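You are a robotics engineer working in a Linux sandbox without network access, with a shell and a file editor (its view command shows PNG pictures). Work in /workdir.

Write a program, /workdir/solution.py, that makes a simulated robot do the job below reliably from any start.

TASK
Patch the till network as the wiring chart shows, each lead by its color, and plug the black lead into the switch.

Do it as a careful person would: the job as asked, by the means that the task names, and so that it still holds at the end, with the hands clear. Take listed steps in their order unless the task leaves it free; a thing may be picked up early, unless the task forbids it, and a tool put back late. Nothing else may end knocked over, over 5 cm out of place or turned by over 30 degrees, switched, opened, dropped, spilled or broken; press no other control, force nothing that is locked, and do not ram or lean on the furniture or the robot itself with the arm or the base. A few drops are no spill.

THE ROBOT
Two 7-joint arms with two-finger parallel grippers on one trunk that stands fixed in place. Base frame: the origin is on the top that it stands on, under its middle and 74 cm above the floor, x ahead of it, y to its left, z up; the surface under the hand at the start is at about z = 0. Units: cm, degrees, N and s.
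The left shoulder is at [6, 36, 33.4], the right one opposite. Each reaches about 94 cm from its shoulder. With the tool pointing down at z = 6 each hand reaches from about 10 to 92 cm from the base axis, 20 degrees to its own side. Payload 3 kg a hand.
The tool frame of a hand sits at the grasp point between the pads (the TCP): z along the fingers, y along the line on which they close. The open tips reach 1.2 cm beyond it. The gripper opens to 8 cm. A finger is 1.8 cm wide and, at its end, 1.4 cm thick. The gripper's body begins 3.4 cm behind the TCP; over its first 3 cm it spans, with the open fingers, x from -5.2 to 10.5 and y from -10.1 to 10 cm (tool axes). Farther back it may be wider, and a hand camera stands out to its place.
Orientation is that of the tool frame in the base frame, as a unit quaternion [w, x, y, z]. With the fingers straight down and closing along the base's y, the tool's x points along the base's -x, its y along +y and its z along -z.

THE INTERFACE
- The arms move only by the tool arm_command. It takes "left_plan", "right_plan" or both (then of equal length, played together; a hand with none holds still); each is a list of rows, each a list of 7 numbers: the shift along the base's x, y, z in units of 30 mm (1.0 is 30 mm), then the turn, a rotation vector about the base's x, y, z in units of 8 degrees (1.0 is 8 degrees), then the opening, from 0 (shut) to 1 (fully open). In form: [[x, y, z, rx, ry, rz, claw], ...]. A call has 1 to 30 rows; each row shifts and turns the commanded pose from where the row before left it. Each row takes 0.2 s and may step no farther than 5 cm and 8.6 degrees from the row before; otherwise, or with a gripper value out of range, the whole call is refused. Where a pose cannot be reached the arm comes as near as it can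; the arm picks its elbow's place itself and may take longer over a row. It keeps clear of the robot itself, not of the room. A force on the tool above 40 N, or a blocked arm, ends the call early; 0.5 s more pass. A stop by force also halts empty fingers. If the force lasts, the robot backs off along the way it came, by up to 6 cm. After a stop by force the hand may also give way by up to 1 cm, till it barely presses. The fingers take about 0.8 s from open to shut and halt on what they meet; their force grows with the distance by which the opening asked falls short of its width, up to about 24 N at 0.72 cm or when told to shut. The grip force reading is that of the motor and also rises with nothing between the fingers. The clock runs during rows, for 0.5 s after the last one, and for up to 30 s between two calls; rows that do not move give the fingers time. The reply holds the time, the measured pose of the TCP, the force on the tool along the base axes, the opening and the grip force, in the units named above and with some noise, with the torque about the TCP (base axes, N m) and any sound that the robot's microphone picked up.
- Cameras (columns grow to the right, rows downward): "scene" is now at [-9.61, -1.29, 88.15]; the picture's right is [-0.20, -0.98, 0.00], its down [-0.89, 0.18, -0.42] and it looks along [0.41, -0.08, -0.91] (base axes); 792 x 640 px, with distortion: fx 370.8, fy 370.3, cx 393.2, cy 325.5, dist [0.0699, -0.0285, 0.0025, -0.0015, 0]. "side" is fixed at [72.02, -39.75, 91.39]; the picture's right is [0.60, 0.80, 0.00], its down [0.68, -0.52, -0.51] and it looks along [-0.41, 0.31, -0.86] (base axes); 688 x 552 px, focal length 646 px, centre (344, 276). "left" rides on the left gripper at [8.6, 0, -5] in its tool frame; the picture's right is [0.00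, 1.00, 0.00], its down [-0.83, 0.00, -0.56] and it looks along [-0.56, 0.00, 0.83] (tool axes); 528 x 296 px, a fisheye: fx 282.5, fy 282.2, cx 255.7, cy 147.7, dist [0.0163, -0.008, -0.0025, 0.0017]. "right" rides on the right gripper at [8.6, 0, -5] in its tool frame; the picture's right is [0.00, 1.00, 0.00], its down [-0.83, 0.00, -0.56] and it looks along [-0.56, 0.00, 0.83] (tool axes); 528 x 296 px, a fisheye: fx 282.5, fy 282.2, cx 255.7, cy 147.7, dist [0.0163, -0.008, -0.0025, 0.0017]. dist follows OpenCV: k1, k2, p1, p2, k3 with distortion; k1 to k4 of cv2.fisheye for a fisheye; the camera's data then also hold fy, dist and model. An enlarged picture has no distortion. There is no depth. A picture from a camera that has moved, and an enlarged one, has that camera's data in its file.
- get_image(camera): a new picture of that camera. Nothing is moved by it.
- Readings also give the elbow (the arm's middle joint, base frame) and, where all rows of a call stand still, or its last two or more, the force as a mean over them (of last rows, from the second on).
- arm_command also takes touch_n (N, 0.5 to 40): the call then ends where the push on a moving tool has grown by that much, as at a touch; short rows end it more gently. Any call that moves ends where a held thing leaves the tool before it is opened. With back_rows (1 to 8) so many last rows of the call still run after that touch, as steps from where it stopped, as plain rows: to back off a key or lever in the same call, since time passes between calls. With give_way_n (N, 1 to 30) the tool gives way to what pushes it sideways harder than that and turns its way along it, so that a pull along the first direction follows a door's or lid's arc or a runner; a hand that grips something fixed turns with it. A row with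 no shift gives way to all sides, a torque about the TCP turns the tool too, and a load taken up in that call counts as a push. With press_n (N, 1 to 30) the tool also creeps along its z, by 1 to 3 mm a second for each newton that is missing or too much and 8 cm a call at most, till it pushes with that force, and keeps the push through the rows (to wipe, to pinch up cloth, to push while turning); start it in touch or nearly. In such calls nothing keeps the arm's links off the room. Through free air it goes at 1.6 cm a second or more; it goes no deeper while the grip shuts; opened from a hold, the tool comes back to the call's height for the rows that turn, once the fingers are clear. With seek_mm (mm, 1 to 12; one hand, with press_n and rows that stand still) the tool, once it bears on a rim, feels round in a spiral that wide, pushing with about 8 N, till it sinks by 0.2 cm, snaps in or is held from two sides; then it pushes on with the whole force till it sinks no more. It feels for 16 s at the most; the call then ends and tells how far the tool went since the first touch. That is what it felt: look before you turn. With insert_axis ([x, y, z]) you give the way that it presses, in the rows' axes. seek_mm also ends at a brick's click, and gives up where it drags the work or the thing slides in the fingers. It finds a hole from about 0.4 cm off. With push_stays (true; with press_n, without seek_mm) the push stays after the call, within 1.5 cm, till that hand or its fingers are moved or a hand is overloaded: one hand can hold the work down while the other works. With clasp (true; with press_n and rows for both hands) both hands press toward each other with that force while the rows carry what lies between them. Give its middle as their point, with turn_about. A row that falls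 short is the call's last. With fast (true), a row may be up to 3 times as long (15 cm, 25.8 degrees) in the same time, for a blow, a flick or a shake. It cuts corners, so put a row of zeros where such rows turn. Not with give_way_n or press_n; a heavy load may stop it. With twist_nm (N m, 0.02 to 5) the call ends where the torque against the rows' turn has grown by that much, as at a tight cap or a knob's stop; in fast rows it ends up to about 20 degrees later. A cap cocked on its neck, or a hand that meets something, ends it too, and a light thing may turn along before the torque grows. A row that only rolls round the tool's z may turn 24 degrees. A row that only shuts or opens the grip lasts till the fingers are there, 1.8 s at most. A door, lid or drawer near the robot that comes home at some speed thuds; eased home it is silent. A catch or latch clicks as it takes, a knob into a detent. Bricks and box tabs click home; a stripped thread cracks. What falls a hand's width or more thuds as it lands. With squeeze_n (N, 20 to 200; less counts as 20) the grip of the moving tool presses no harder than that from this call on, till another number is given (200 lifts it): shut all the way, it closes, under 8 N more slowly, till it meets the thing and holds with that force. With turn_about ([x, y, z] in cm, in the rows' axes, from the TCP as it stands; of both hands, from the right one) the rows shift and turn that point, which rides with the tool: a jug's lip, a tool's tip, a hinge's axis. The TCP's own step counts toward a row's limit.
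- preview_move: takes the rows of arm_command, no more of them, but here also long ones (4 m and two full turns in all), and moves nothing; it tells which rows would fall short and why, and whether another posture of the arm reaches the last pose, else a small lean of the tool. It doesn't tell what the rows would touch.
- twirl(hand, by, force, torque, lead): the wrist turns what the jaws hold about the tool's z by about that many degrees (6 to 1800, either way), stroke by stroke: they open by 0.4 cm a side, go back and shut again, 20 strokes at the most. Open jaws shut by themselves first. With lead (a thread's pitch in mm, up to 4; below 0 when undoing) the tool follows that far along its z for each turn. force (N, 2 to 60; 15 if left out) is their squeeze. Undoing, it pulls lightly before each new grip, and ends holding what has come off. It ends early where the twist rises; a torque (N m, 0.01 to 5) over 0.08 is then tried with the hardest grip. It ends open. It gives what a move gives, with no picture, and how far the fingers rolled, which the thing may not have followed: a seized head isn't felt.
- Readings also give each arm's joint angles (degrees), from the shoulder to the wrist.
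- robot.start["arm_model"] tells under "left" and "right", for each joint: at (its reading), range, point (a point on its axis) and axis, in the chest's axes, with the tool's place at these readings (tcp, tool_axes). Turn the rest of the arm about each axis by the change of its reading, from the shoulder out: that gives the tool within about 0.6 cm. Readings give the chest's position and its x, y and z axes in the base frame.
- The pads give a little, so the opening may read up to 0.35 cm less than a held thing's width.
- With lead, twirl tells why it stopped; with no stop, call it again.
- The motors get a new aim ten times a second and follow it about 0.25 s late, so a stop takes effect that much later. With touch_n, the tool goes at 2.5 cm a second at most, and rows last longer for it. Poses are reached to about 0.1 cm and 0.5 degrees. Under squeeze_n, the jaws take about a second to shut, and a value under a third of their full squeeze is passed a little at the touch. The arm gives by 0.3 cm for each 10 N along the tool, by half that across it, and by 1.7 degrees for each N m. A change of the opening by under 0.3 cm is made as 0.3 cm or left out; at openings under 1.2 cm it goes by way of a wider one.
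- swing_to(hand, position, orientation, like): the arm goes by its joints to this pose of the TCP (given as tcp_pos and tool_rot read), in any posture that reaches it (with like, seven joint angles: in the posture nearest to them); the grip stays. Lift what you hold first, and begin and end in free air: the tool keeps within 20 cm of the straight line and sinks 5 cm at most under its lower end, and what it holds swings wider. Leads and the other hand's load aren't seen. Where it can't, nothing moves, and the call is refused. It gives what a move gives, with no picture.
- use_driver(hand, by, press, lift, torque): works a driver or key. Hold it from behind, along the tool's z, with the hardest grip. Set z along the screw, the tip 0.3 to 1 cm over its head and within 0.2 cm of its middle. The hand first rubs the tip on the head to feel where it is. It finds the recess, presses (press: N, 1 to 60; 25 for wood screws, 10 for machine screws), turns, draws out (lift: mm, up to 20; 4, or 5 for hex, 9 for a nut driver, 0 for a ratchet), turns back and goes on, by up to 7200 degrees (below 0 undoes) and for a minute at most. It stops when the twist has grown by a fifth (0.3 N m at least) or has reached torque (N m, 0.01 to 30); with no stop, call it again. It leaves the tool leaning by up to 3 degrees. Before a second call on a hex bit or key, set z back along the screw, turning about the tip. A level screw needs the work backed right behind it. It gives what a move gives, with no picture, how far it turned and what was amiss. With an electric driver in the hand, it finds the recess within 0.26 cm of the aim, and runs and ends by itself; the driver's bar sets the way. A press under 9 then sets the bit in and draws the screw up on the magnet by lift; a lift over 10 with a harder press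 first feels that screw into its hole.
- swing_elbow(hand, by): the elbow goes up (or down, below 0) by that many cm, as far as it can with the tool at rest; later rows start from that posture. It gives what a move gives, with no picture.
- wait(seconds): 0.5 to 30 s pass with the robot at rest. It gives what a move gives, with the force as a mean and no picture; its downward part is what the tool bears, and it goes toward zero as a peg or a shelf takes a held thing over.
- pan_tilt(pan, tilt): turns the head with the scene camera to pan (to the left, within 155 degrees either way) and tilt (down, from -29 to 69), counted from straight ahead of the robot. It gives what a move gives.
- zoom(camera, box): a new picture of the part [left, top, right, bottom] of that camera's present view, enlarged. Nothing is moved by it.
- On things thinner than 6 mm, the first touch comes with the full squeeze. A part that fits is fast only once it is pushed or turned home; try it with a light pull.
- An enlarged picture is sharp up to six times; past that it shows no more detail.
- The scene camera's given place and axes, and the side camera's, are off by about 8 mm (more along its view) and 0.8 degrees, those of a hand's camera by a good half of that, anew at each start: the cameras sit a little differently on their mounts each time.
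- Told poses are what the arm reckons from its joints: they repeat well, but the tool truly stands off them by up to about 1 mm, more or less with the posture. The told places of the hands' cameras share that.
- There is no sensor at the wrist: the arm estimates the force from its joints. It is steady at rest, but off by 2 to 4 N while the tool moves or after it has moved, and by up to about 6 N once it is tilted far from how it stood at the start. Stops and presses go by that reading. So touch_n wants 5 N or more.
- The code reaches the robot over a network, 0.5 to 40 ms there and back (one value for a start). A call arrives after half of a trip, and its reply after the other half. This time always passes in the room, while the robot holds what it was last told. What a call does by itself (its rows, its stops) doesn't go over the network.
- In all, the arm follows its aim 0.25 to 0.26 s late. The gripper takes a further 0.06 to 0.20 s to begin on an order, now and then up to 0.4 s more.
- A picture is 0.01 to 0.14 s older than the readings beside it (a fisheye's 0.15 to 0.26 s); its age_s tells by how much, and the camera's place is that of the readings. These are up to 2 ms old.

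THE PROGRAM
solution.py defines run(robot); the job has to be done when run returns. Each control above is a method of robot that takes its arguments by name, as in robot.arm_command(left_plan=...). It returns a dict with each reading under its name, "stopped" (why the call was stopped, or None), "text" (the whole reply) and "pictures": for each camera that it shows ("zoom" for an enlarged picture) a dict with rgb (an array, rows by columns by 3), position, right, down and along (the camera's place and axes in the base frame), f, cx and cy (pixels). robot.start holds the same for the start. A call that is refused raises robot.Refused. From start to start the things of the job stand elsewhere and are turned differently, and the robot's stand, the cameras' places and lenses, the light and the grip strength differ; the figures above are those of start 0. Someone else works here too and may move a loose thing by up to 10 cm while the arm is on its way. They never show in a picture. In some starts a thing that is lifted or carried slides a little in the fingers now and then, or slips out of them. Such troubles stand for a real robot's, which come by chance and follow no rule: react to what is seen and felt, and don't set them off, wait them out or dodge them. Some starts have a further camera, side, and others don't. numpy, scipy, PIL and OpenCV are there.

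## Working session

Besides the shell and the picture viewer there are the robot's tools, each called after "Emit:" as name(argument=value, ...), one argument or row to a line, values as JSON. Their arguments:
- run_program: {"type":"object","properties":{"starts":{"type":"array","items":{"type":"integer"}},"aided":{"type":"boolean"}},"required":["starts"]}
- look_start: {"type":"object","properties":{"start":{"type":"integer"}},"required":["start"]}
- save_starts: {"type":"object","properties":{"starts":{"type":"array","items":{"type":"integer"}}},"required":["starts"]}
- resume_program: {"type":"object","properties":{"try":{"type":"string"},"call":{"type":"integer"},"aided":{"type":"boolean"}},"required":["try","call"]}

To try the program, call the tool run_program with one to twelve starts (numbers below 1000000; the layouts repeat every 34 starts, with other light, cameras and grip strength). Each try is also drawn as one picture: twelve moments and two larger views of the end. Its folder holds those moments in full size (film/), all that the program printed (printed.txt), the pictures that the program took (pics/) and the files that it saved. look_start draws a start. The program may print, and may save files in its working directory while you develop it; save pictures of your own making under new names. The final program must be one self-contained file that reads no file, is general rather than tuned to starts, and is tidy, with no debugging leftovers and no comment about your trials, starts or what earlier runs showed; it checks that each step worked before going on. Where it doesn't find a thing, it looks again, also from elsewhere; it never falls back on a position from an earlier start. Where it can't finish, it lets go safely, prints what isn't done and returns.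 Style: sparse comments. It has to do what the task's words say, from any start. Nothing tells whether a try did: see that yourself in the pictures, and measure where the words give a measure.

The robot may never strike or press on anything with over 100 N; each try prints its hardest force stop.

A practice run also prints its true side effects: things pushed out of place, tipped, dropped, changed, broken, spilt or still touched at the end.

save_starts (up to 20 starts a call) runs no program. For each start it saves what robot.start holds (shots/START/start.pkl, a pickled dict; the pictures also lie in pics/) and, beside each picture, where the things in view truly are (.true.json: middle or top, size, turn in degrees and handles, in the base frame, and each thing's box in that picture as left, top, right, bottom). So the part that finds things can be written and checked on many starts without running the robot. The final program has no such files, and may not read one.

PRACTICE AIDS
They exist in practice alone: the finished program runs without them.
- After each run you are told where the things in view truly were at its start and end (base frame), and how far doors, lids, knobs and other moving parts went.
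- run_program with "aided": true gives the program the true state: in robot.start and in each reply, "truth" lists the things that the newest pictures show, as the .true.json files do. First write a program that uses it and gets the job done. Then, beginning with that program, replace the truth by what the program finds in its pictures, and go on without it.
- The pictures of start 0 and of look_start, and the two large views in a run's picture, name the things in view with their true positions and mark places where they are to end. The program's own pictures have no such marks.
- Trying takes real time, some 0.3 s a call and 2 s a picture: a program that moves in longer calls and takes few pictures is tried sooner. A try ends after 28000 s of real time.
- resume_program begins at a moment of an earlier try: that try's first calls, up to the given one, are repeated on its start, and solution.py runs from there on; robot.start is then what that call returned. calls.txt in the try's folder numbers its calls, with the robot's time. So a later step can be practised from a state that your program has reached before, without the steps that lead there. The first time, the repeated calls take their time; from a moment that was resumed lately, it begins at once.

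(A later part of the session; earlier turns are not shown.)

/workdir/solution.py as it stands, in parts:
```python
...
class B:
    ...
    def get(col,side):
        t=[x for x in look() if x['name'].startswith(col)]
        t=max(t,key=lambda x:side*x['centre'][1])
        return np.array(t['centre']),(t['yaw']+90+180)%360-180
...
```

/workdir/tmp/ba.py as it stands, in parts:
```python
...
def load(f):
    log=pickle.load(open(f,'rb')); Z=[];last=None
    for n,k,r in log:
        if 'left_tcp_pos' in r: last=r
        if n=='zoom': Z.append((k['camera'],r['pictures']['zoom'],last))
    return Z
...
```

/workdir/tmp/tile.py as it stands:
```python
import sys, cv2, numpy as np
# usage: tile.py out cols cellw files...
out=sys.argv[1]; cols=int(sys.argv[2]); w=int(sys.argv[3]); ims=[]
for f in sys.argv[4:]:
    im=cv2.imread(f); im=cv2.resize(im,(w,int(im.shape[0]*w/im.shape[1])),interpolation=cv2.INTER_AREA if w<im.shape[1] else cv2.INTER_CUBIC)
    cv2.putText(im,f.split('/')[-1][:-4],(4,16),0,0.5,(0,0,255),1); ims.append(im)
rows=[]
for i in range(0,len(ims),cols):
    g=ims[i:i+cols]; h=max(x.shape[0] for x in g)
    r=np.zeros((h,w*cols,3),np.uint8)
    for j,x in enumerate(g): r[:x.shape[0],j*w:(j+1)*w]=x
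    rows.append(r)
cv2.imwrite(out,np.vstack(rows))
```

View /workdir/tmp/a.png

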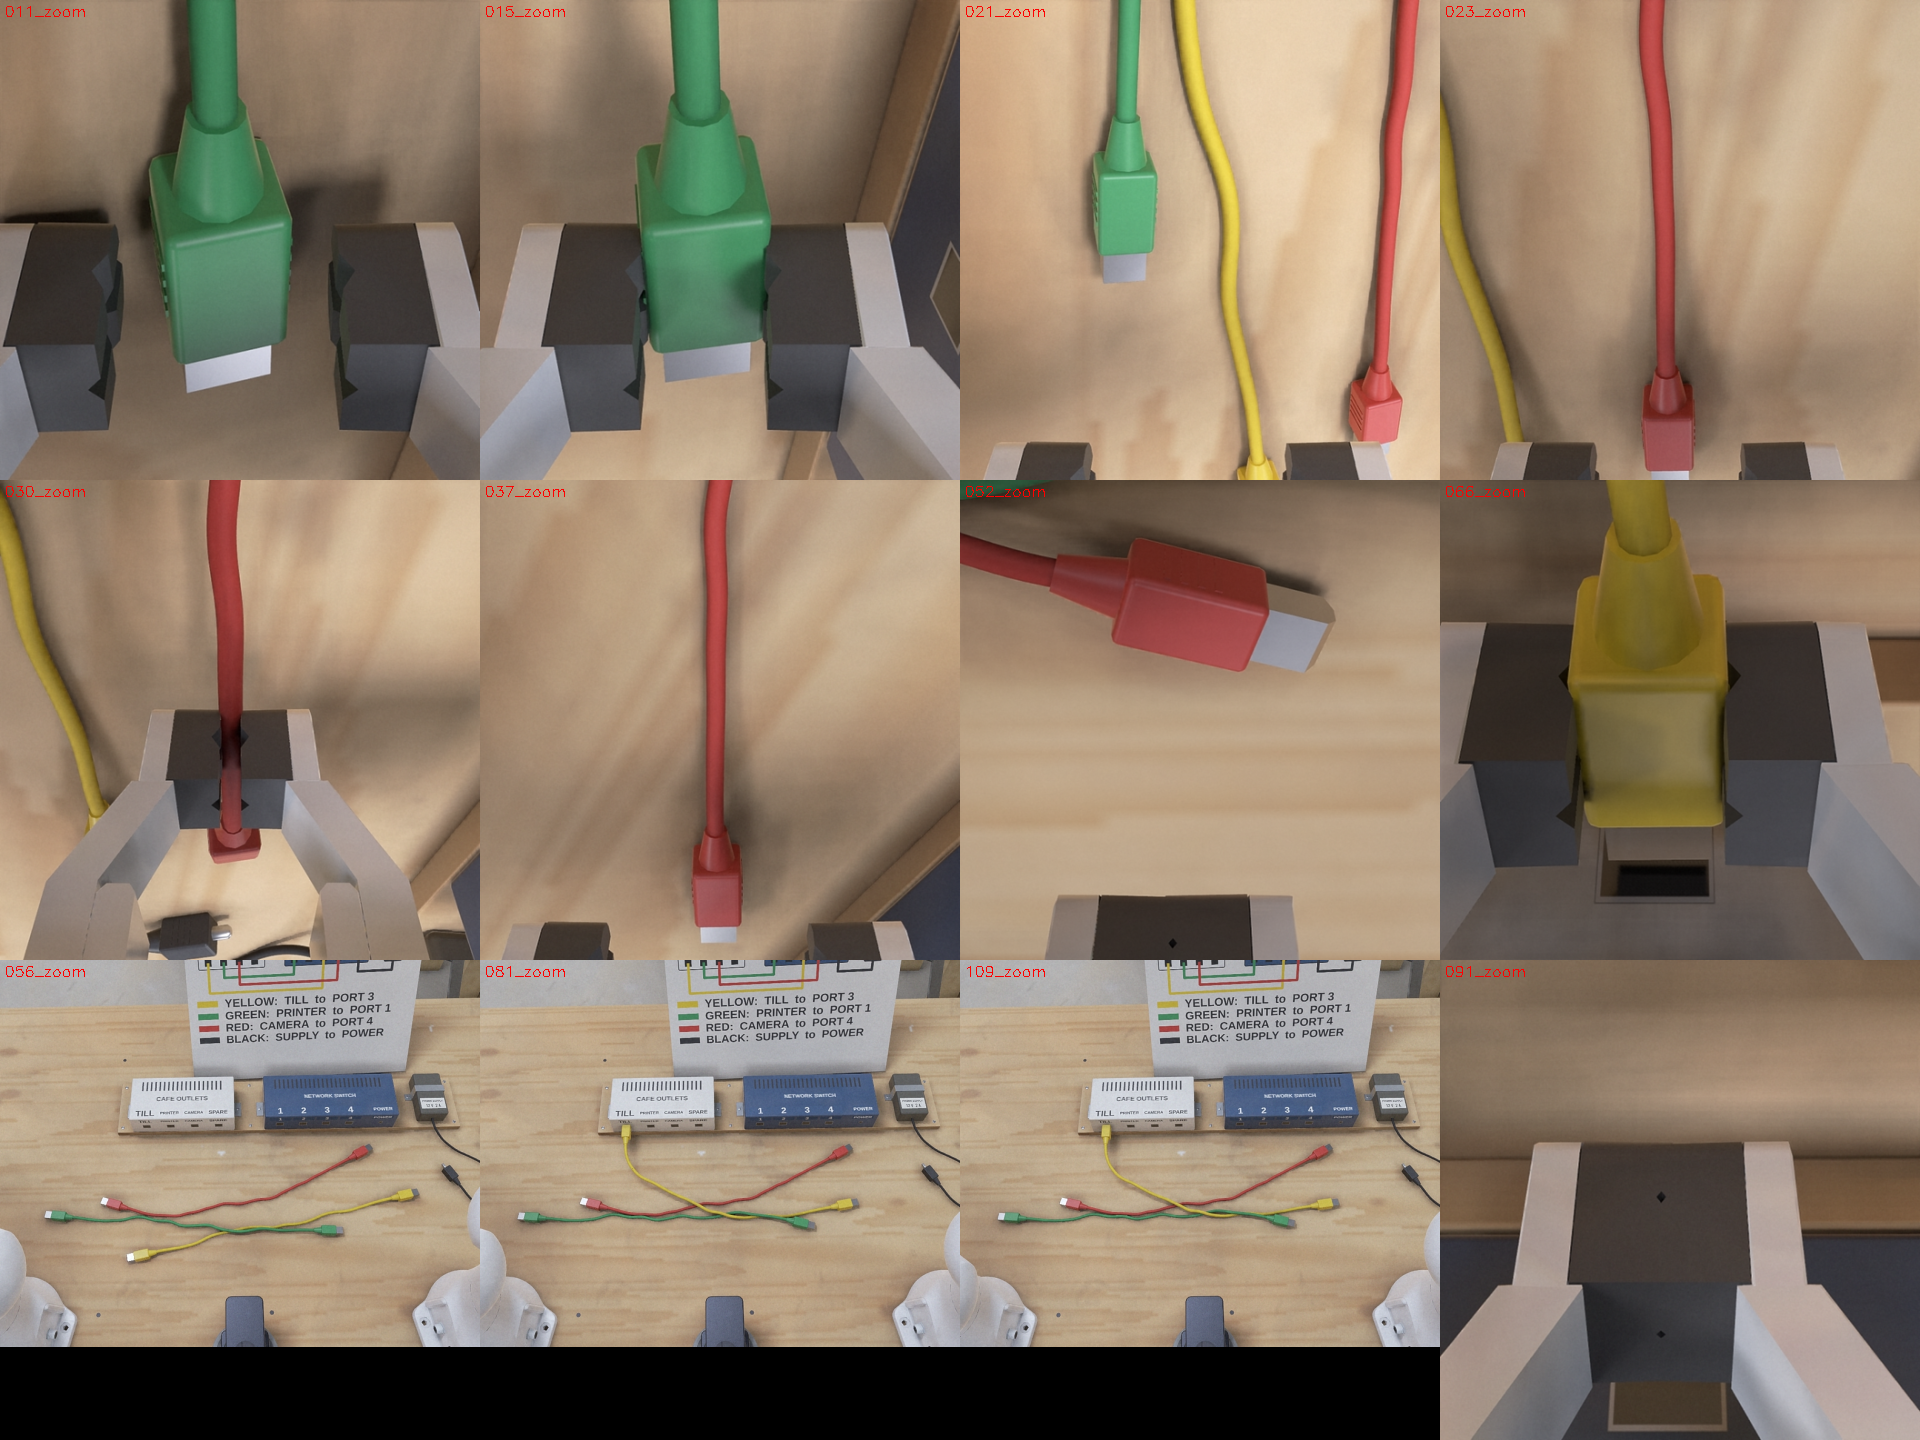

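```bash
cd /workdir; sed -n '/^def run/,$p' runs/004_start0/solution.py; ls runs/003_start0/pics | grep png | tr '\n' ' '; python3 - <<'E'
import json,pickle,numpy as np
for s in range(34):
    t=json.load(open(f'shots/{s}/pics/000_scene.true.json'))
    st=pickle.load(open(f'shots/{s}/start.pkl','rb'))
    print(s,st['left_tcp_pos'],st['right_tcp_pos'],[ (x['name'],x['centre'],x['size'],x['yaw'],x['tilt']) for x in t['things'] if 'wiring' in x['name']], 'side' in st['pictures'])
t=json.load(open(f'shots/8/pics/000_scene.true.json'))
for x in t['things']: print(x)
E
```

```text
def run(robot):
    b=B(robot)
    t=time.time()
    def zoom(h,cx=256,cy=148,s=264): return b.call('zoom',camera=h,box=[cx-s/2,cy-s/2,cx+s/2,cy+s/2])
    b.go('left',[38,12,22],down())
    b.go('right',[38,-30,32],down(90,0))
    b.go('right',[38,-14,27],down(90,56))
    zoom('right'); zoom('right',s=120)
    b.go('left',[38,12,22],down(90,0)); zoom('right'); zoom('right',s=120)
    b.go('left',[38,12,22],down(90,0),w=0.35); b.call('wait',seconds=1); zoom('right'); zoom('right',s=120)
    b.go('left',[38,12,22],down(90,0),w=0.0); b.call('wait',seconds=1); zoom('right',s=120)
    r=b.call('preview_move',left_plan=[[-8,2,-6,0,0,0,1]]); print(r.keys()); print(r['text'])
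    r=b.call('preview_move',left_plan=[[1,0,0,0,0,0,1]]); print(r['text'])
    b.go('right',[38,-30,32],down(90,0))
    b.go('right',[40,-48,30],down(0,0))
    # board views, left
    for p,yaw,pit in [([36,10,12],0,20),([37,10,8],0,10),([36,14,11],-25,15),([36,6,11],25,15),([37,10,15],0,0),([34,10,9],0,35),
                      ([36,-16,12],0,20),([37,-12,8],0,10),([37,-22,8],0,10),([36,-13,11],-25,15),([36,-20,11],25,15),([37,-16,16],0,0),([34,-16,9],0,35)]:
        b.go('left',p,down(yaw,pit)); b.call('wait',seconds=0.5); zoom('left',s=290)
    b.go('left',[40,20,25],down(0,0))
    b.go('left',[45,45,30],down(0,0))
    for p,yaw,pit in [([36,-16,12],0,20),([37,-12,8],0,10),([37,-22,8],0,10),([36,-13,11],-25,15),([36,-20,11],25,15),([37,-16,16],0,0),([34,-16,9],0,35),
                      ([36,10,12],0,20),([37,10,8],0,10),([36,14,11],-25,15),([36,6,11],25,15),([37,10,15],0,0),([34,10,9],0,35)]:
        b.go('right',p,down(yaw,pit)); b.call('wait',seconds=0.5); zoom('right',s=290)
    # plug close-ups
    c=np.array([32.5,21.9,0.7])
    for yaw,pit,d in [(66,0,10),(20,15,9),(-24,15,9),(-70,15,9),(-114,15,9)]:
        R=down(yaw,pit)
        al=R.apply([-0.7,0,0.714]); p=c-al*(d+4)-R.apply([8.6,0,-5])
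        p[2]=max(p[2],4.5)
        b.go('right',[p[0],p[1],12],R)
        b.go('right',p,R); 
        cp=p+R.apply([8.6,0,-5]); q=R.inv().apply(c-cp); ang=np.arctan2(q@[-0.83,0,-0.56],q@[-0.56,0,0.83])
        zoom('right',256,148+282*ang,100)
        b.go('right',[p[0],p[1],12],R)
    print(time.time()-t)
    b.save()
000_left.png 000_right.png 000_scene.png 000_side.png 001_zoom.png 002_zoom.png 003_zoom.png 004_zoom.png 007_left.png 008_zoom.png 009_zoom.png 011_left.png 012_zoom.png 015_left.png 016_zoom.png 018_left.png 019_zoom.png 021_left.png 022_zoom.png 025_left.png 026_zoom.png 029_left.png 030_zoom.png 034_right.png 035_zoom.png 0 [55.49, 6.99, 31.81] [49.2, -48.69, 28.72] [('wiring chart', [61.6, -11.8, 13.3], [42.0, 19.3, 26.5], -88.0, 0)] True
1 [50.01, 11.93, 36.53] [42.68, -29.73, 33.42] [('wiring chart', [60.3, -0.5, 13.3], [42.0, 19.3, 26.5], -90.0, 0)] True
2 [55.16, -2.55, 30.0] [40.05, -34.48, 28.86] [('wiring chart', [61.5, -7.6, 13.3], [42.0, 19.3, 26.5], -91.0, 0)] True
3 [50.97, 20.03, 30.5] [61.28, -31.64, 26.8] [('wiring chart', [61.4, 2.0, 13.3], [42.0, 19.3, 26.5], -90.0, 0)] True
4 [63.55, 25.83, 31.53] [64.3, -26.84, 29.91] [('wiring chart', [56.3, 10.6, 13.3], [42.0, 19.3, 26.5], -90.0, 0)] True
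5 [53.11, 15.71, 27.68] [52.74, -26.53, 30.03] [('wiring chart', [62.1, 5.6, 13.3], [42.0, 19.3, 26.5], -89.0, 0)] True
6 [56.35, 26.27, 30.49] [58.42, -22.29, 28.64] [('wiring chart', [60.9, 0.2, 13.3], [42.0, 19.3, 26.5], -88.0, 0)] True
7 [55.6, -6.27, 28.12] [36.32, -47.41, 33.14] [('wiring chart', [56.3, 3.0, 13.3], [42.0, 19.3, 26.5], -43.0, 0)] True
8 [6.89, 77.94, 28.09] [59.81, 1.26, 30.21] [('wiring chart', [61.6, 30.8, 13.3], [42.0, 19.3, 26.5], -89.0, 0)] True
9 [59.35, 15.88, 28.34] [53.21, -28.18, 35.24] [('wiring chart', [55.6, -5.5, 13.3], [42.0, 19.3, 26.5], -89.0, 0)] True
10 [58.44, 16.46, 26.66] [56.08, -33.72, 34.75] [('wiring chart', [60.6, 4.7, 13.3], [42.0, 19.3, 26.5], -91.0, 0)] True
11 [55.66, 20.72, 33.96] [55.04, -27.82, 37.32] [('wiring chart', [61.7, 0.5, 13.3], [42.0, 19.3, 26.5], -89.0, 0)] True
12 [59.76, 30.04, 33.91] [58.31, -27.13, 35.37] [('wiring chart', [61.3, -0.5, 13.3], [42.0, 19.3, 26.5], -88.0, 0)] True
13 [64.42, 22.96, 28.75] [47.21, -24.74, 29.72] [('wiring chart', [61.4, 5.4, 13.3], [42.0, 19.3, 26.5], -87.0, 0)] True
14 [56.37, 13.4, 27.4] [61.73, -29.66, 34.57] [('wiring chart', [61.1, 3.1, 13.3], [42.0, 19.3, 26.5], -92.0, 0)] True
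15 [49.36, 20.75, 28.33] [54.85, -23.92, 30.24] [('wiring chart', [61.7, 6.3, 13.3], [42.0, 19.3, 26.5], -88.0, 0)] True
16 [47.47, 34.67, 35.27] [66.81, -16.22, 35.98] [('wiring chart', [61.6, 12.7, 13.3], [42.0, 19.3, 26.5], -89.0, 0)] True
17 [55.59, -6.46, 35.69] [37.71, -44.45, 36.26] [('wiring chart', [60.9, -10.6, 13.3], [42.0, 19.3, 26.5], -90.0, 0)] True
18 [57.59, 39.7, 27.33] [56.42, -14.81, 29.84] [('wiring chart', [61.9, 6.5, 13.3], [42.0, 19.3, 26.5], -89.0, 0)] True
19 [51.91, 1.76, 29.9] [42.21, -52.53, 33.05] [('wiring chart', [61.3, -7.3, 13.3], [42.0, 19.3, 26.5], -92.0, 0)] True
20 [50.14, 14.62, 35.9] [57.08, -27.48, 28.25] [('wiring chart', [61.3, 3.9, 13.3], [42.0, 19.3, 26.5], -93.0, 0)] True
21 [60.06, 4.69, 31.33] [49.63, -37.43, 32.56] [('wiring chart', [57.1, -2.6, 13.3], [42.0, 19.3, 26.5], -89.0, 0)] True
22 [48.36, 21.8, 30.98] [60.03, -26.12, 31.31] [('wiring chart', [60.6, -1.7, 13.3], [42.0, 19.3, 26.5], -91.0, 0)] True
23 [50.59, 19.48, 31.01] [46.98, -20.92, 36.17] [('wiring chart', [60.6, 6.8, 13.3], [42.0, 19.3, 26.5], -89.0, 0)] True
24 [49.46, 21.06, 36.94] [51.31, -26.37, 34.15] [('wiring chart', [61.3, 3.3, 13.3], [42.0, 19.3, 26.5], -87.0, 0)] True
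25 [63.95, 16.28, 31.77] [45.42, -32.5, 35.54] [('wiring chart', [61.0, 2.2, 13.3], [42.0, 19.3, 26.5], -92.0, 0)] True
26 [51.47, 17.48, 29.09] [45.3, -30.03, 34.07] [('wiring chart', [60.9, -6.7, 13.3], [42.0, 19.3, 26.5], -91.0, 0)] True
27 [43.6, 53.51, 34.53] [53.03, -2.63, 32.21] [('wiring chart', [56.7, 13.5, 13.3], [42.0, 19.3, 26.5], -90.0, 0)] True
28 [64.22, 16.78, 32.49] [51.78, -38.2, 34.54] [('wiring chart', [61.4, 2.0, 13.3], [42.0, 19.3, 26.5], -90.0, 0)] True
29 [48.47, 2.19, 27.42] [44.15, -33.82, 35.14] [('wiring chart', [61.6, -3.2, 13.3], [42.0, 19.3, 26.5], -88.0, 0)] True
30 [59.23, 20.07, 31.32] [59.24, -24.98, 34.03] [('wiring chart', [61.4, 5.5, 13.3], [42.0, 19.3, 26.5], -88.0, 0)] True
31 [61.21, 17.04, 28.36] [48.48, -23.59, 28.34] [('wiring chart', [60.7, 0.2, 13.3], [42.0, 19.3, 26.5], -89.0, 0)] True
32 [50.01, 14.77, 36.88] [47.82, -20.51, 35.29] [('wiring chart', [60.8, -0.9, 13.3], [42.0, 19.3, 26.5], -92.0, 0)] True
33 [63.49, 9.45, 30.51] [47.99, -31.01, 26.97] [('wiring chart', [60.4, -5.0, 13.3], [42.0, 19.3, 26.5], -89.0, 0)] True
{'name': 'yellow patch lead', 'centre': [18.7, 30.4, 0.3], 'corners': [[19.0, 51.4, 0.7], [19.0, 51.4, 0.7], [18.2, 9.4, 0.7], [18.2, 9.4, 0.7]], 'top_z': 0.7, 'box': [300, 325, 422, 386]}
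{'name': 'yellow plug', 'centre': [19.1, 54.3, 0.7], 'size': [1.5, 1.4, 3.8], 'yaw': -1.0, 'tilt': 90, 'foot_top_z': [0.0, 1.4]}
{'name': 'yellow plug', 'centre': [18.2, 6.5, 0.7], 'size': [1.5, 1.4, 3.8], 'yaw': 179.0, 'tilt': 90, 'foot_top_z': [0.0, 1.4], 'box': [422, 384, 441, 396]}
{'name': 'green patch lead', 'centre': [21.1, 36.9, 0.3], 'corners': [[21.6, 15.9, 0.7], [20.4, 57.9, 0.7], [20.4, 57.9, 0.7], [21.6, 15.9, 0.7]], 'top_z': 0.7, 'box': [305, 316, 405, 363]}
{'name': 'green plug', 'centre': [20.3, 60.8, 0.7], 'size': [1.5, 1.4, 3.8], 'yaw': 2.0, 'tilt': 90, 'foot_top_z': [0.0, 1.4]}
{'name': 'green plug', 'centre': [21.7, 13.0, 0.7], 'size': [1.5, 1.4, 3.8], 'yaw': -178.0, 'tilt': 90, 'foot_top_z': [0.0, 1.4], 'box': [404, 361, 423, 372]}
{'name': 'red patch lead', 'centre': [35.1, 44.1, 0.3], 'corners': [[37.1, 23.2, 0.7], [33.1, 65.0, 0.7], [33.1, 65.0, 0.7], [37.1, 23.2, 0.7]], 'top_z': 0.7, 'box': [318, 274, 405, 305]}
{'name': 'red plug', 'centre': [32.9, 67.9, 0.7], 'size': [1.5, 1.4, 3.8], 'yaw': 5.0, 'tilt': 90, 'foot_top_z': [0.0, 1.4]}
{'name': 'red plug', 'centre': [37.4, 20.3, 0.7], 'size': [1.5, 1.4, 3.8], 'yaw': -175.0, 'tilt': 90, 'foot_top_z': [0.0, 1.4], 'box': [405, 303, 422, 313]}
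{'name': 'black power lead', 'centre': [30.8, -0.4, 0.6], 'corners': [[40.6, 4.5, 2.6], [40.6, 4.5, 2.6], [23.8, -0.8, 0.2], [25.6, -4.5, 0.2]], 'top_z': 2.7, 'box': [464, 317, 492, 388]}
{'name': 'black plug', 'centre': [34.7, 3.8, 0.7], 'size': [1.5, 1.4, 3.4], 'yaw': -71.0, 'tilt': 90, 'foot_top_z': [0.0, 1.4], 'box': [464, 334, 472, 351]}
{'name': 'wiring chart', 'centre': [61.6, 30.8, 13.3], 'size': [42.0, 19.3, 26.5], 'yaw': -89.0, 'tilt': 0, 'foot_top_z': [0.0, 26.5], 'box': [343, 123, 515, 283]}
{'name': 'faucet lever', 'centre': [38.6, -10.2, 0.8], 'size': [7.9, 2.7, 1.6], 'yaw': 0.0, 'tilt': 0, 'foot_top_z': [0.0, 1.6], 'box': [515, 337, 532, 365]}
{'name': 'chrome spout nut', 'centre': [43.6, -18.0, 0.6], 'size': [3.6, 3.6, 1.2], 'yaw': -90.0, 'tilt': 0, 'foot_top_z': [0.0, 1.2], 'box': [551, 340, 568, 354]}
{'name': 'line laser power switch', 'centre': [98.4, -1.0, 44.4], 'handles': [[97.6, -1.0, 44.0]], 'moves': 'turns', 'axis': [0.0, 1.0, 0.0], 'pivot': [99.8, -1.0, 45.0], 'now': -0.0, 'shut_open': [0.0, 50.0], 'box': [628, 22, 639, 33]}
{'name': 'red valve cartridge', 'centre': [35.8, -18.0, 2.7], 'size': [2.6, 2.6, 5.4], 'yaw': -70.0, 'tilt': 0, 'foot_top_z': [0.0, 5.4], 'box': [547, 364, 561, 377]}
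```

```bash
cd /workdir; P=runs/003_start0/pics; python3 tmp/tile.py tmp/a.png 2 792 $P/002_zoom.png $P/003_zoom.png $P/004_zoom.png $P/005_zoom.png 2>&1 | tail -1; cat runs/003_start0/calls.txt | head -12 | cut -c1-200
```

```text
AttributeError: 'NoneType' object has no attribute 'shape'
1 0.1 s zoom
2 0.1 s zoom
3 0.2 s zoom
4 0.2 s zoom
5 1.8 s arm_command
6 3.2 s arm_command
7 3.2 s get_image
8 3.2 s zoom
9 3.3 s zoom
10 4.7 s arm_command
11 4.7 s get_image
12 4.7 s zoom
```

```bash
cd /workdir; P=runs/003_start0/pics; python3 tmp/tile.py tmp/a.png 2 792 $P/001_zoom.png $P/002_zoom.png $P/003_zoom.png $P/004_zoom.png
```

```text
(no output)
```

View /workdir/tmp/a.png

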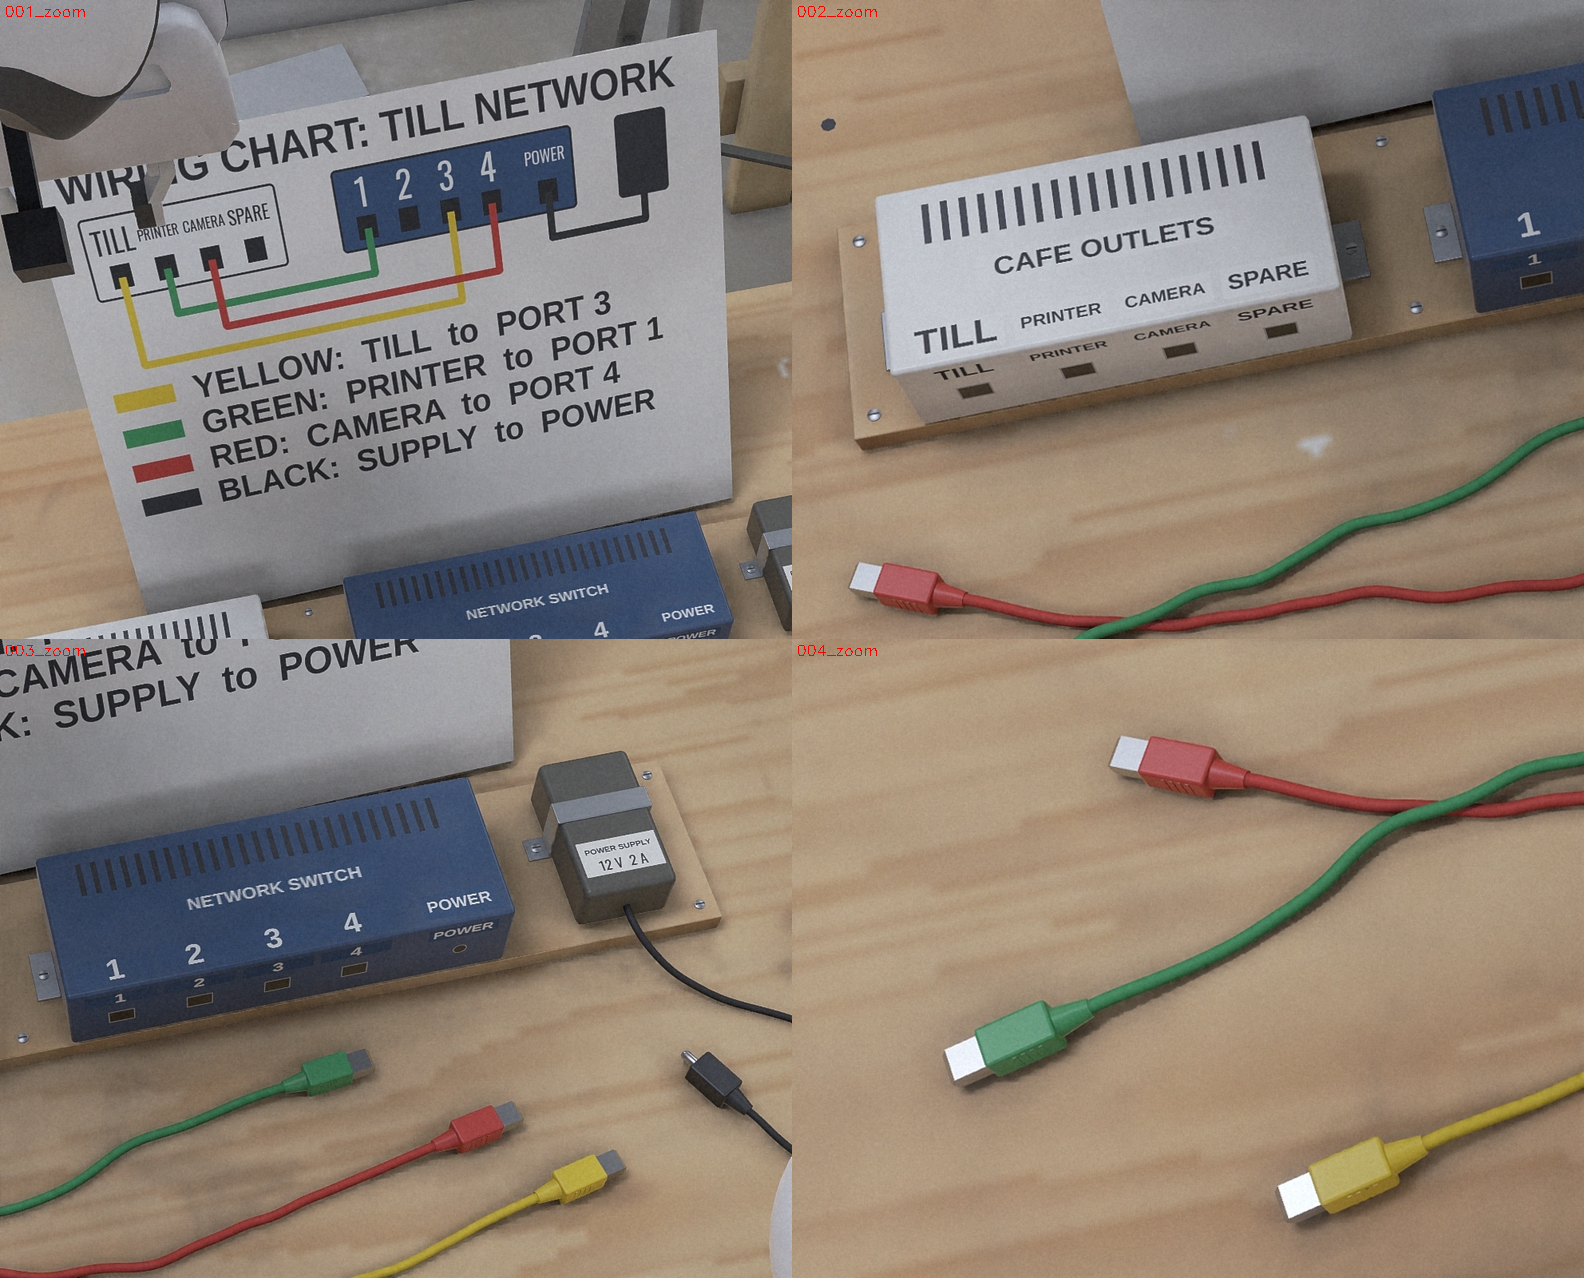

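```bash
cd /workdir; python3 - <<'E'
import pickle,numpy as np,json,cv2
for f in ('runs/007_start0/log.pkl','runs/006_start0/log.pkl','runs/004_start0/log.pkl'):
    seen=set()
    for n,k,r in pickle.load(open(f,'rb')):
        if n=='zoom' and tuple(k['box']) not in seen:
            seen.add(tuple(k['box'])); p=r['pictures']['zoom']; print(k['camera'],np.round(k['box'],1),p['rgb'].shape,p['f'],p['cx'],p['cy'],p.get('age_s'),list(p.keys()) if len(seen)==1 else '')
        if n=='pan_tilt': print(r.keys(), r['pictures'].keys())
def proj(p,X):
    R=np.array([p['right'],p['down'],p['along']]); c=(X-p['position'])@R.T
    x=c[...,0]/c[...,2]; y=c[...,1]/c[...,2]; r2=x*x+y*y
    k1,k2,p1,p2,k3=p['dist']
    d=1+k1*r2+k2*r2*r2+k3*r2**3
    return np.stack([p['f']*x*d+p['cx'],p['fy']*y*d+p['cy']],-1)
for s in range(34):
    st=pickle.load(open(f'shots/{s}/start.pkl','rb')); p=st['pictures']['scene']
    xs=np.arange(55,10,-0.25); ys=np.arange(40,-40,-0.25)
    X=np.stack(np.broadcast_arrays(xs[:,None],ys[None,:],0.),-1)
    uv=proj(p,X).astype(np.float32); im=cv2.remap(p['rgb'],uv[...,0],uv[...,1],cv2.INTER_LINEAR).reshape(-1,3).astype(float)
    L=np.log(im+8); a=L[:,0]-L[:,1]; b=L[:,1]-L[:,2]
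    top=lambda v,n=30: np.median(im[np.argsort(-v)[:n]],0).astype(int)
    h=st['pictures']['left']
    print(s,'wood',np.median(im,0).astype(int),np.round([np.median(a),np.median(b)],2),'R',top(a),'G',top(-a+b*.5),'Y',top(b-a),'B',top(-a-b,800),round(p['f']),round(p['cx']),round(p['cy']),round(h['f']),round(h['cx']),round(h['cy']),p['rgb'].shape[:2],np.round(p['position']))
E
```

```text
dict_keys(['stopped', 'text', 'time_s', 'left_tcp_pos', 'left_tool_rot', 'left_contact_force', 'left_torque', 'left_gripper_width', 'left_grasp_force', 'left_joint angles', 'left_elbow', 'right_tcp_pos', 'right_tool_rot', 'right_contact_force', 'right_torque', 'right_gripper_width', 'right_grasp_force', 'right_joint angles', 'right_elbow', 'chest position', 'chest axes', 'head pan, tilt', 'truth', 'pictures']) dict_keys([])
scene [230 230 570 450] (639, 792, 3) 875.1 379.6 286.2 0.024 ['position', 'right', 'down', 'along', 'f', 'cx', 'cy', 'age_s', 'rgb']
left [181. 238. 331. 242.] (528, 528, 3) 936.0 262.7 -63.1 0.195 
left [156. 148. 356. 152.] (528, 528, 3) 716.1 262.9 250.0 0.205 
left [131. 238. 381. 242.] (528, 528, 3) 536.9 263.0 75.3 0.206 
right [181. 218. 331. 222.] (528, 528, 3) 949.9 262.7 4.8 0.175 
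right [181. 168. 331. 172.] (528, 528, 3) 969.1 262.7 176.3 0.187 
right [191. 248. 321. 252.] (528, 528, 3) 1077.9 262.5 -155.1 0.165 
dict_keys(['stopped', 'text', 'time_s', 'left_tcp_pos', 'left_tool_rot', 'left_contact_force', 'left_torque', 'left_gripper_width', 'left_grasp_force', 'left_joint angles', 'left_elbow', 'right_tcp_pos', 'right_tool_rot', 'right_contact_force', 'right_torque', 'right_gripper_width', 'right_grasp_force', 'right_joint angles', 'right_elbow', 'chest position', 'chest axes', 'head pan, tilt', 'truth', 'pictures']) dict_keys([])
scene [230 230 570 450] (639, 792, 3) 875.1 379.6 286.2 0.024 ['position', 'right', 'down', 'along', 'f', 'cx', 'cy', 'age_s', 'rgb']
right [191. 248. 321. 252.] (528, 528, 3) 1077.9 262.5 -155.1 0.168 
right [201. 268. 311. 272.] (528, 528, 3) 1253.8 262.4 -326.8 0.178 
right [111. 198. 401. 202.] (528, 528, 3) 464.3 263.2 171.7 0.178 
right [191. 198. 321. 202.] (528, 528, 3) 1115.5 262.5 42.5 0.182 
right [124.  16. 388. 280.] (528, 528, 3) 483.2 263.0 263.0 0.191 ['position', 'right', 'down', 'along', 'f', 'cx', 'cy', 'age_s', 'rgb']
right [196.  88. 316. 208.] (528, 528, 3) 1206.6 262.4 262.4 0.175 
left [111.   3. 401. 293.] (528, 528, 3) 423.8 263.1 263.1 0.22 
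right [206.  149.3 306.  249.3] (528, 528, 3) 1410.4 262.1 -7.9 0.17 
right [206.  149.3 306.  249.3] (528, 528, 3) 1410.4 262.1 -7.9 0.178 
0 wood [149 128 108] [0.14 0.17] R [143  61  60] G [ 55 104  72] Y [ 54 104  72] B [49 64 92] 371 393 326 282 256 148 (640, 792) [-10.  -1.  88.]
1 wood [146 131 112] [0.09 0.14] R [117  54  52] G [ 63 121  89] Y [ 63 121  89] B [48 67 98] 369 393 326 282 256 148 (640, 792) [-9. -0. 88.]
2 wood [152 125  99] [0.18 0.22] R [133  55  50] G [ 68 117  79] Y [ 68 117  78] B [53 66 89] 358 393 326 282 256 148 (640, 792) [-9. -2. 89.]
3 wood [164 137 106] [0.16 0.25] R [150  66  59] G [ 76 129  86] Y [ 75 129  86] B [60 76 99] 350 393 326 282 256 148 (640, 792) [-9. -0. 88.]
4 wood [133 122 103] [0.1  0.17] R [140  64  62] G [ 61 116  83] Y [ 61 116  83] B [52 70 98] 336 393 326 282 256 148 (640, 792) [-10.   0.  88.]
5 wood [178 156 123] [0.11 0.22] R [157  72  65] G [ 86 155 105] Y [ 86 155 105] B [ 62  83 110] 325 393 326 282 256 148 (640, 792) [-10.   1.  88.]
6 wood [134 119 105] [0.1  0.12] R [87 35 32] G [ 61 117  89] Y [ 61 117  89] B [ 50  69 103] 390 393 326 282 256 148 (640, 792) [-9.  1. 88.]
7 wood [139 128 105] [0.12 0.2 ] R [104  46  44] G [49 93 64] Y [49 93 64] B [46 60 82] 344 393 326 282 256 148 (640, 792) [-10.  -2.  88.]
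8 wood [159 142 122] [0.1  0.16] R [115  53  46] G [ 92 147 117] Y [ 92 145 115] B [ 70  91 127] 362 393 326 282 256 148 (640, 792) [-10.   3.  88.]
9 wood [143 127 108] [0.11 0.16] R [118  53  50] G [ 65 124  89] Y [ 65 124  89] B [ 53  72 103] 412 393 326 282 256 148 (640, 792) [-9. -0. 88.]
10 wood [133 114  93] [0.14 0.19] R [120  52  48] G [ 65 116  82] Y [ 65 116  82] B [48 63 88] 384 393 326 282 256 148 (640, 792) [-9.  1. 88.]
11 wood [154 132 109] [0.13 0.18] R [111  46  42] G [ 70 128  91] Y [ 70 128  91] B [ 54  71 100] 370 393 326 282 256 148 (640, 792) [-9. -0. 88.]
12 wood [177 154 129] [0.12 0.17] R [168  78  75] G [ 84 152 109] Y [ 84 152 109] B [ 70  91 128] 343 393 326 282 256 148 (640, 792) [-10.   1.  88.]
13 wood [185 156 125] [0.15 0.21] R [191  87  82] G [ 91 155 108] Y [ 91 155 108] B [ 75  94 125] 342 393 326 282 256 148 (640, 792) [-9.  1. 88.]
14 wood [157 132 105] [0.16 0.22] R [108  43  35] G [ 72 124  85] Y [ 71 122  83] B [52 67 92] 325 393 326 282 256 148 (640, 792) [-9. -0. 88.]
15 wood [171 151 122] [0.11 0.2 ] R [136  63  57] G [ 79 144 100] Y [ 79 141  97] B [ 67  88 119] 332 393 326 282 256 148 (640, 792) [-9. -1. 88.]
16 wood [164 145 122] [0.11 0.17] R [126  58  48] G [ 78 138 101] Y [ 78 138 101] B [ 66  87 121] 325 393 326 282 256 148 (640, 792) [-9.  2. 89.]
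17 wood [141 129 108] [0.08 0.17] R [121  56  52] G [ 59 106  76] Y [ 60 106  72] B [48 68 97] 322 393 326 282 256 148 (640, 792) [-10.  -1.  88.]
18 wood [153 134 112] [0.12 0.19] R [145  67  62] G [ 76 136  97] Y [ 76 136  97] B [ 62  82 113] 332 393 326 282 256 148 (640, 792) [-10.   2.  88.]
19 wood [135 120 102] [0.1  0.16] R [133  60  59] G [ 61 113  83] Y [ 60 113  83] B [44 61 89] 348 393 326 282 256 148 (640, 792) [-10.  -1.  88.]
20 wood [167 141 113] [0.15 0.21] R [110  47  38] G [ 71 122  85] Y [ 71 122  84] B [56 72 98] 342 393 326 282 256 148 (640, 792) [-10.   1.  88.]
21 wood [149 125  99] [0.17 0.23] R [128  54  48] G [ 71 120  81] Y [ 71 120  81] B [54 67 90] 336 393 326 282 256 148 (640, 792) [-10.   0.  88.]
22 wood [165 140 110] [0.14 0.23] R [143  59  56] G [ 75 134  91] Y [ 75 134  91] B [ 63  81 107] 400 393 326 282 256 148 (640, 792) [-9.  0. 88.]
23 wood [149 127  99] [0.14 0.23] R [124  50  46] G [ 65 117  80] Y [ 64 117  80] B [53 70 94] 399 393 326 282 256 148 (640, 792) [-9.  0. 88.]
24 wood [136 121 101] [0.11 0.18] R [108  51  48] G [ 60 110  79] Y [ 60 110  78] B [47 65 92] 326 393 326 282 256 148 (640, 792) [-9. -0. 88.]
25 wood [163 142 117] [0.12 0.19] R [122  53  47] G [ 73 134  95] Y [ 73 133  95] B [ 61  80 111] 377 393 326 282 256 148 (640, 792) [-9.  0. 88.]
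26 wood [169 145 115] [0.13 0.23] R [161  74  67] G [ 79 137  94] Y [ 79 137  94] B [ 61  80 105] 330 393 326 282 256 148 (640, 792) [-10.  -1.  88.]
27 wood [158 143 125] [0.1  0.15] R [116  53  45] G [ 89 146 115] Y [ 88 145 113] B [ 71  93 131] 400 393 326 282 256 148 (640, 792) [-10.   1.  88.]
28 wood [149 129 105] [0.13 0.2 ] R [109  44  38] G [ 68 126  88] Y [ 68 126  88] B [ 56  74 102] 394 393 326 282 256 148 (640, 792) [-10.  -0.  88.]
29 wood [170 156 138] [0.07 0.12] R [171  83  85] G [ 82 153 118] Y [ 82 153 118] B [ 56  79 117] 335 393 326 282 256 148 (640, 792) [-9. -0. 88.]
30 wood [143 124 104] [0.12 0.17] R [135  61  60] G [ 64 118  86] Y [ 64 118  86] B [51 67 96] 373 393 326 282 256 148 (640, 792) [-10.   1.  88.]
31 wood [162 143 123] [0.11 0.14] R [164  77  78] G [ 76 138 104] Y [ 76 138 103] B [ 61  81 118] 349 393 326 282 256 148 (640, 792) [-9. -0. 88.]
32 wood [168 140 112] [0.16 0.21] R [117  47  39] G [ 74 131  90] Y [ 73 131  90] B [57 73 99] 344 393 326 282 256 148 (640, 792) [-9. -0. 88.]
33 wood [156 139 114] [0.1  0.19] R [115  50  43] G [ 74 140 100] Y [ 74 140 100] B [ 58  79 109] 373 393 326 282 256 148 (640, 792) [-10.  -1.  88.]
```

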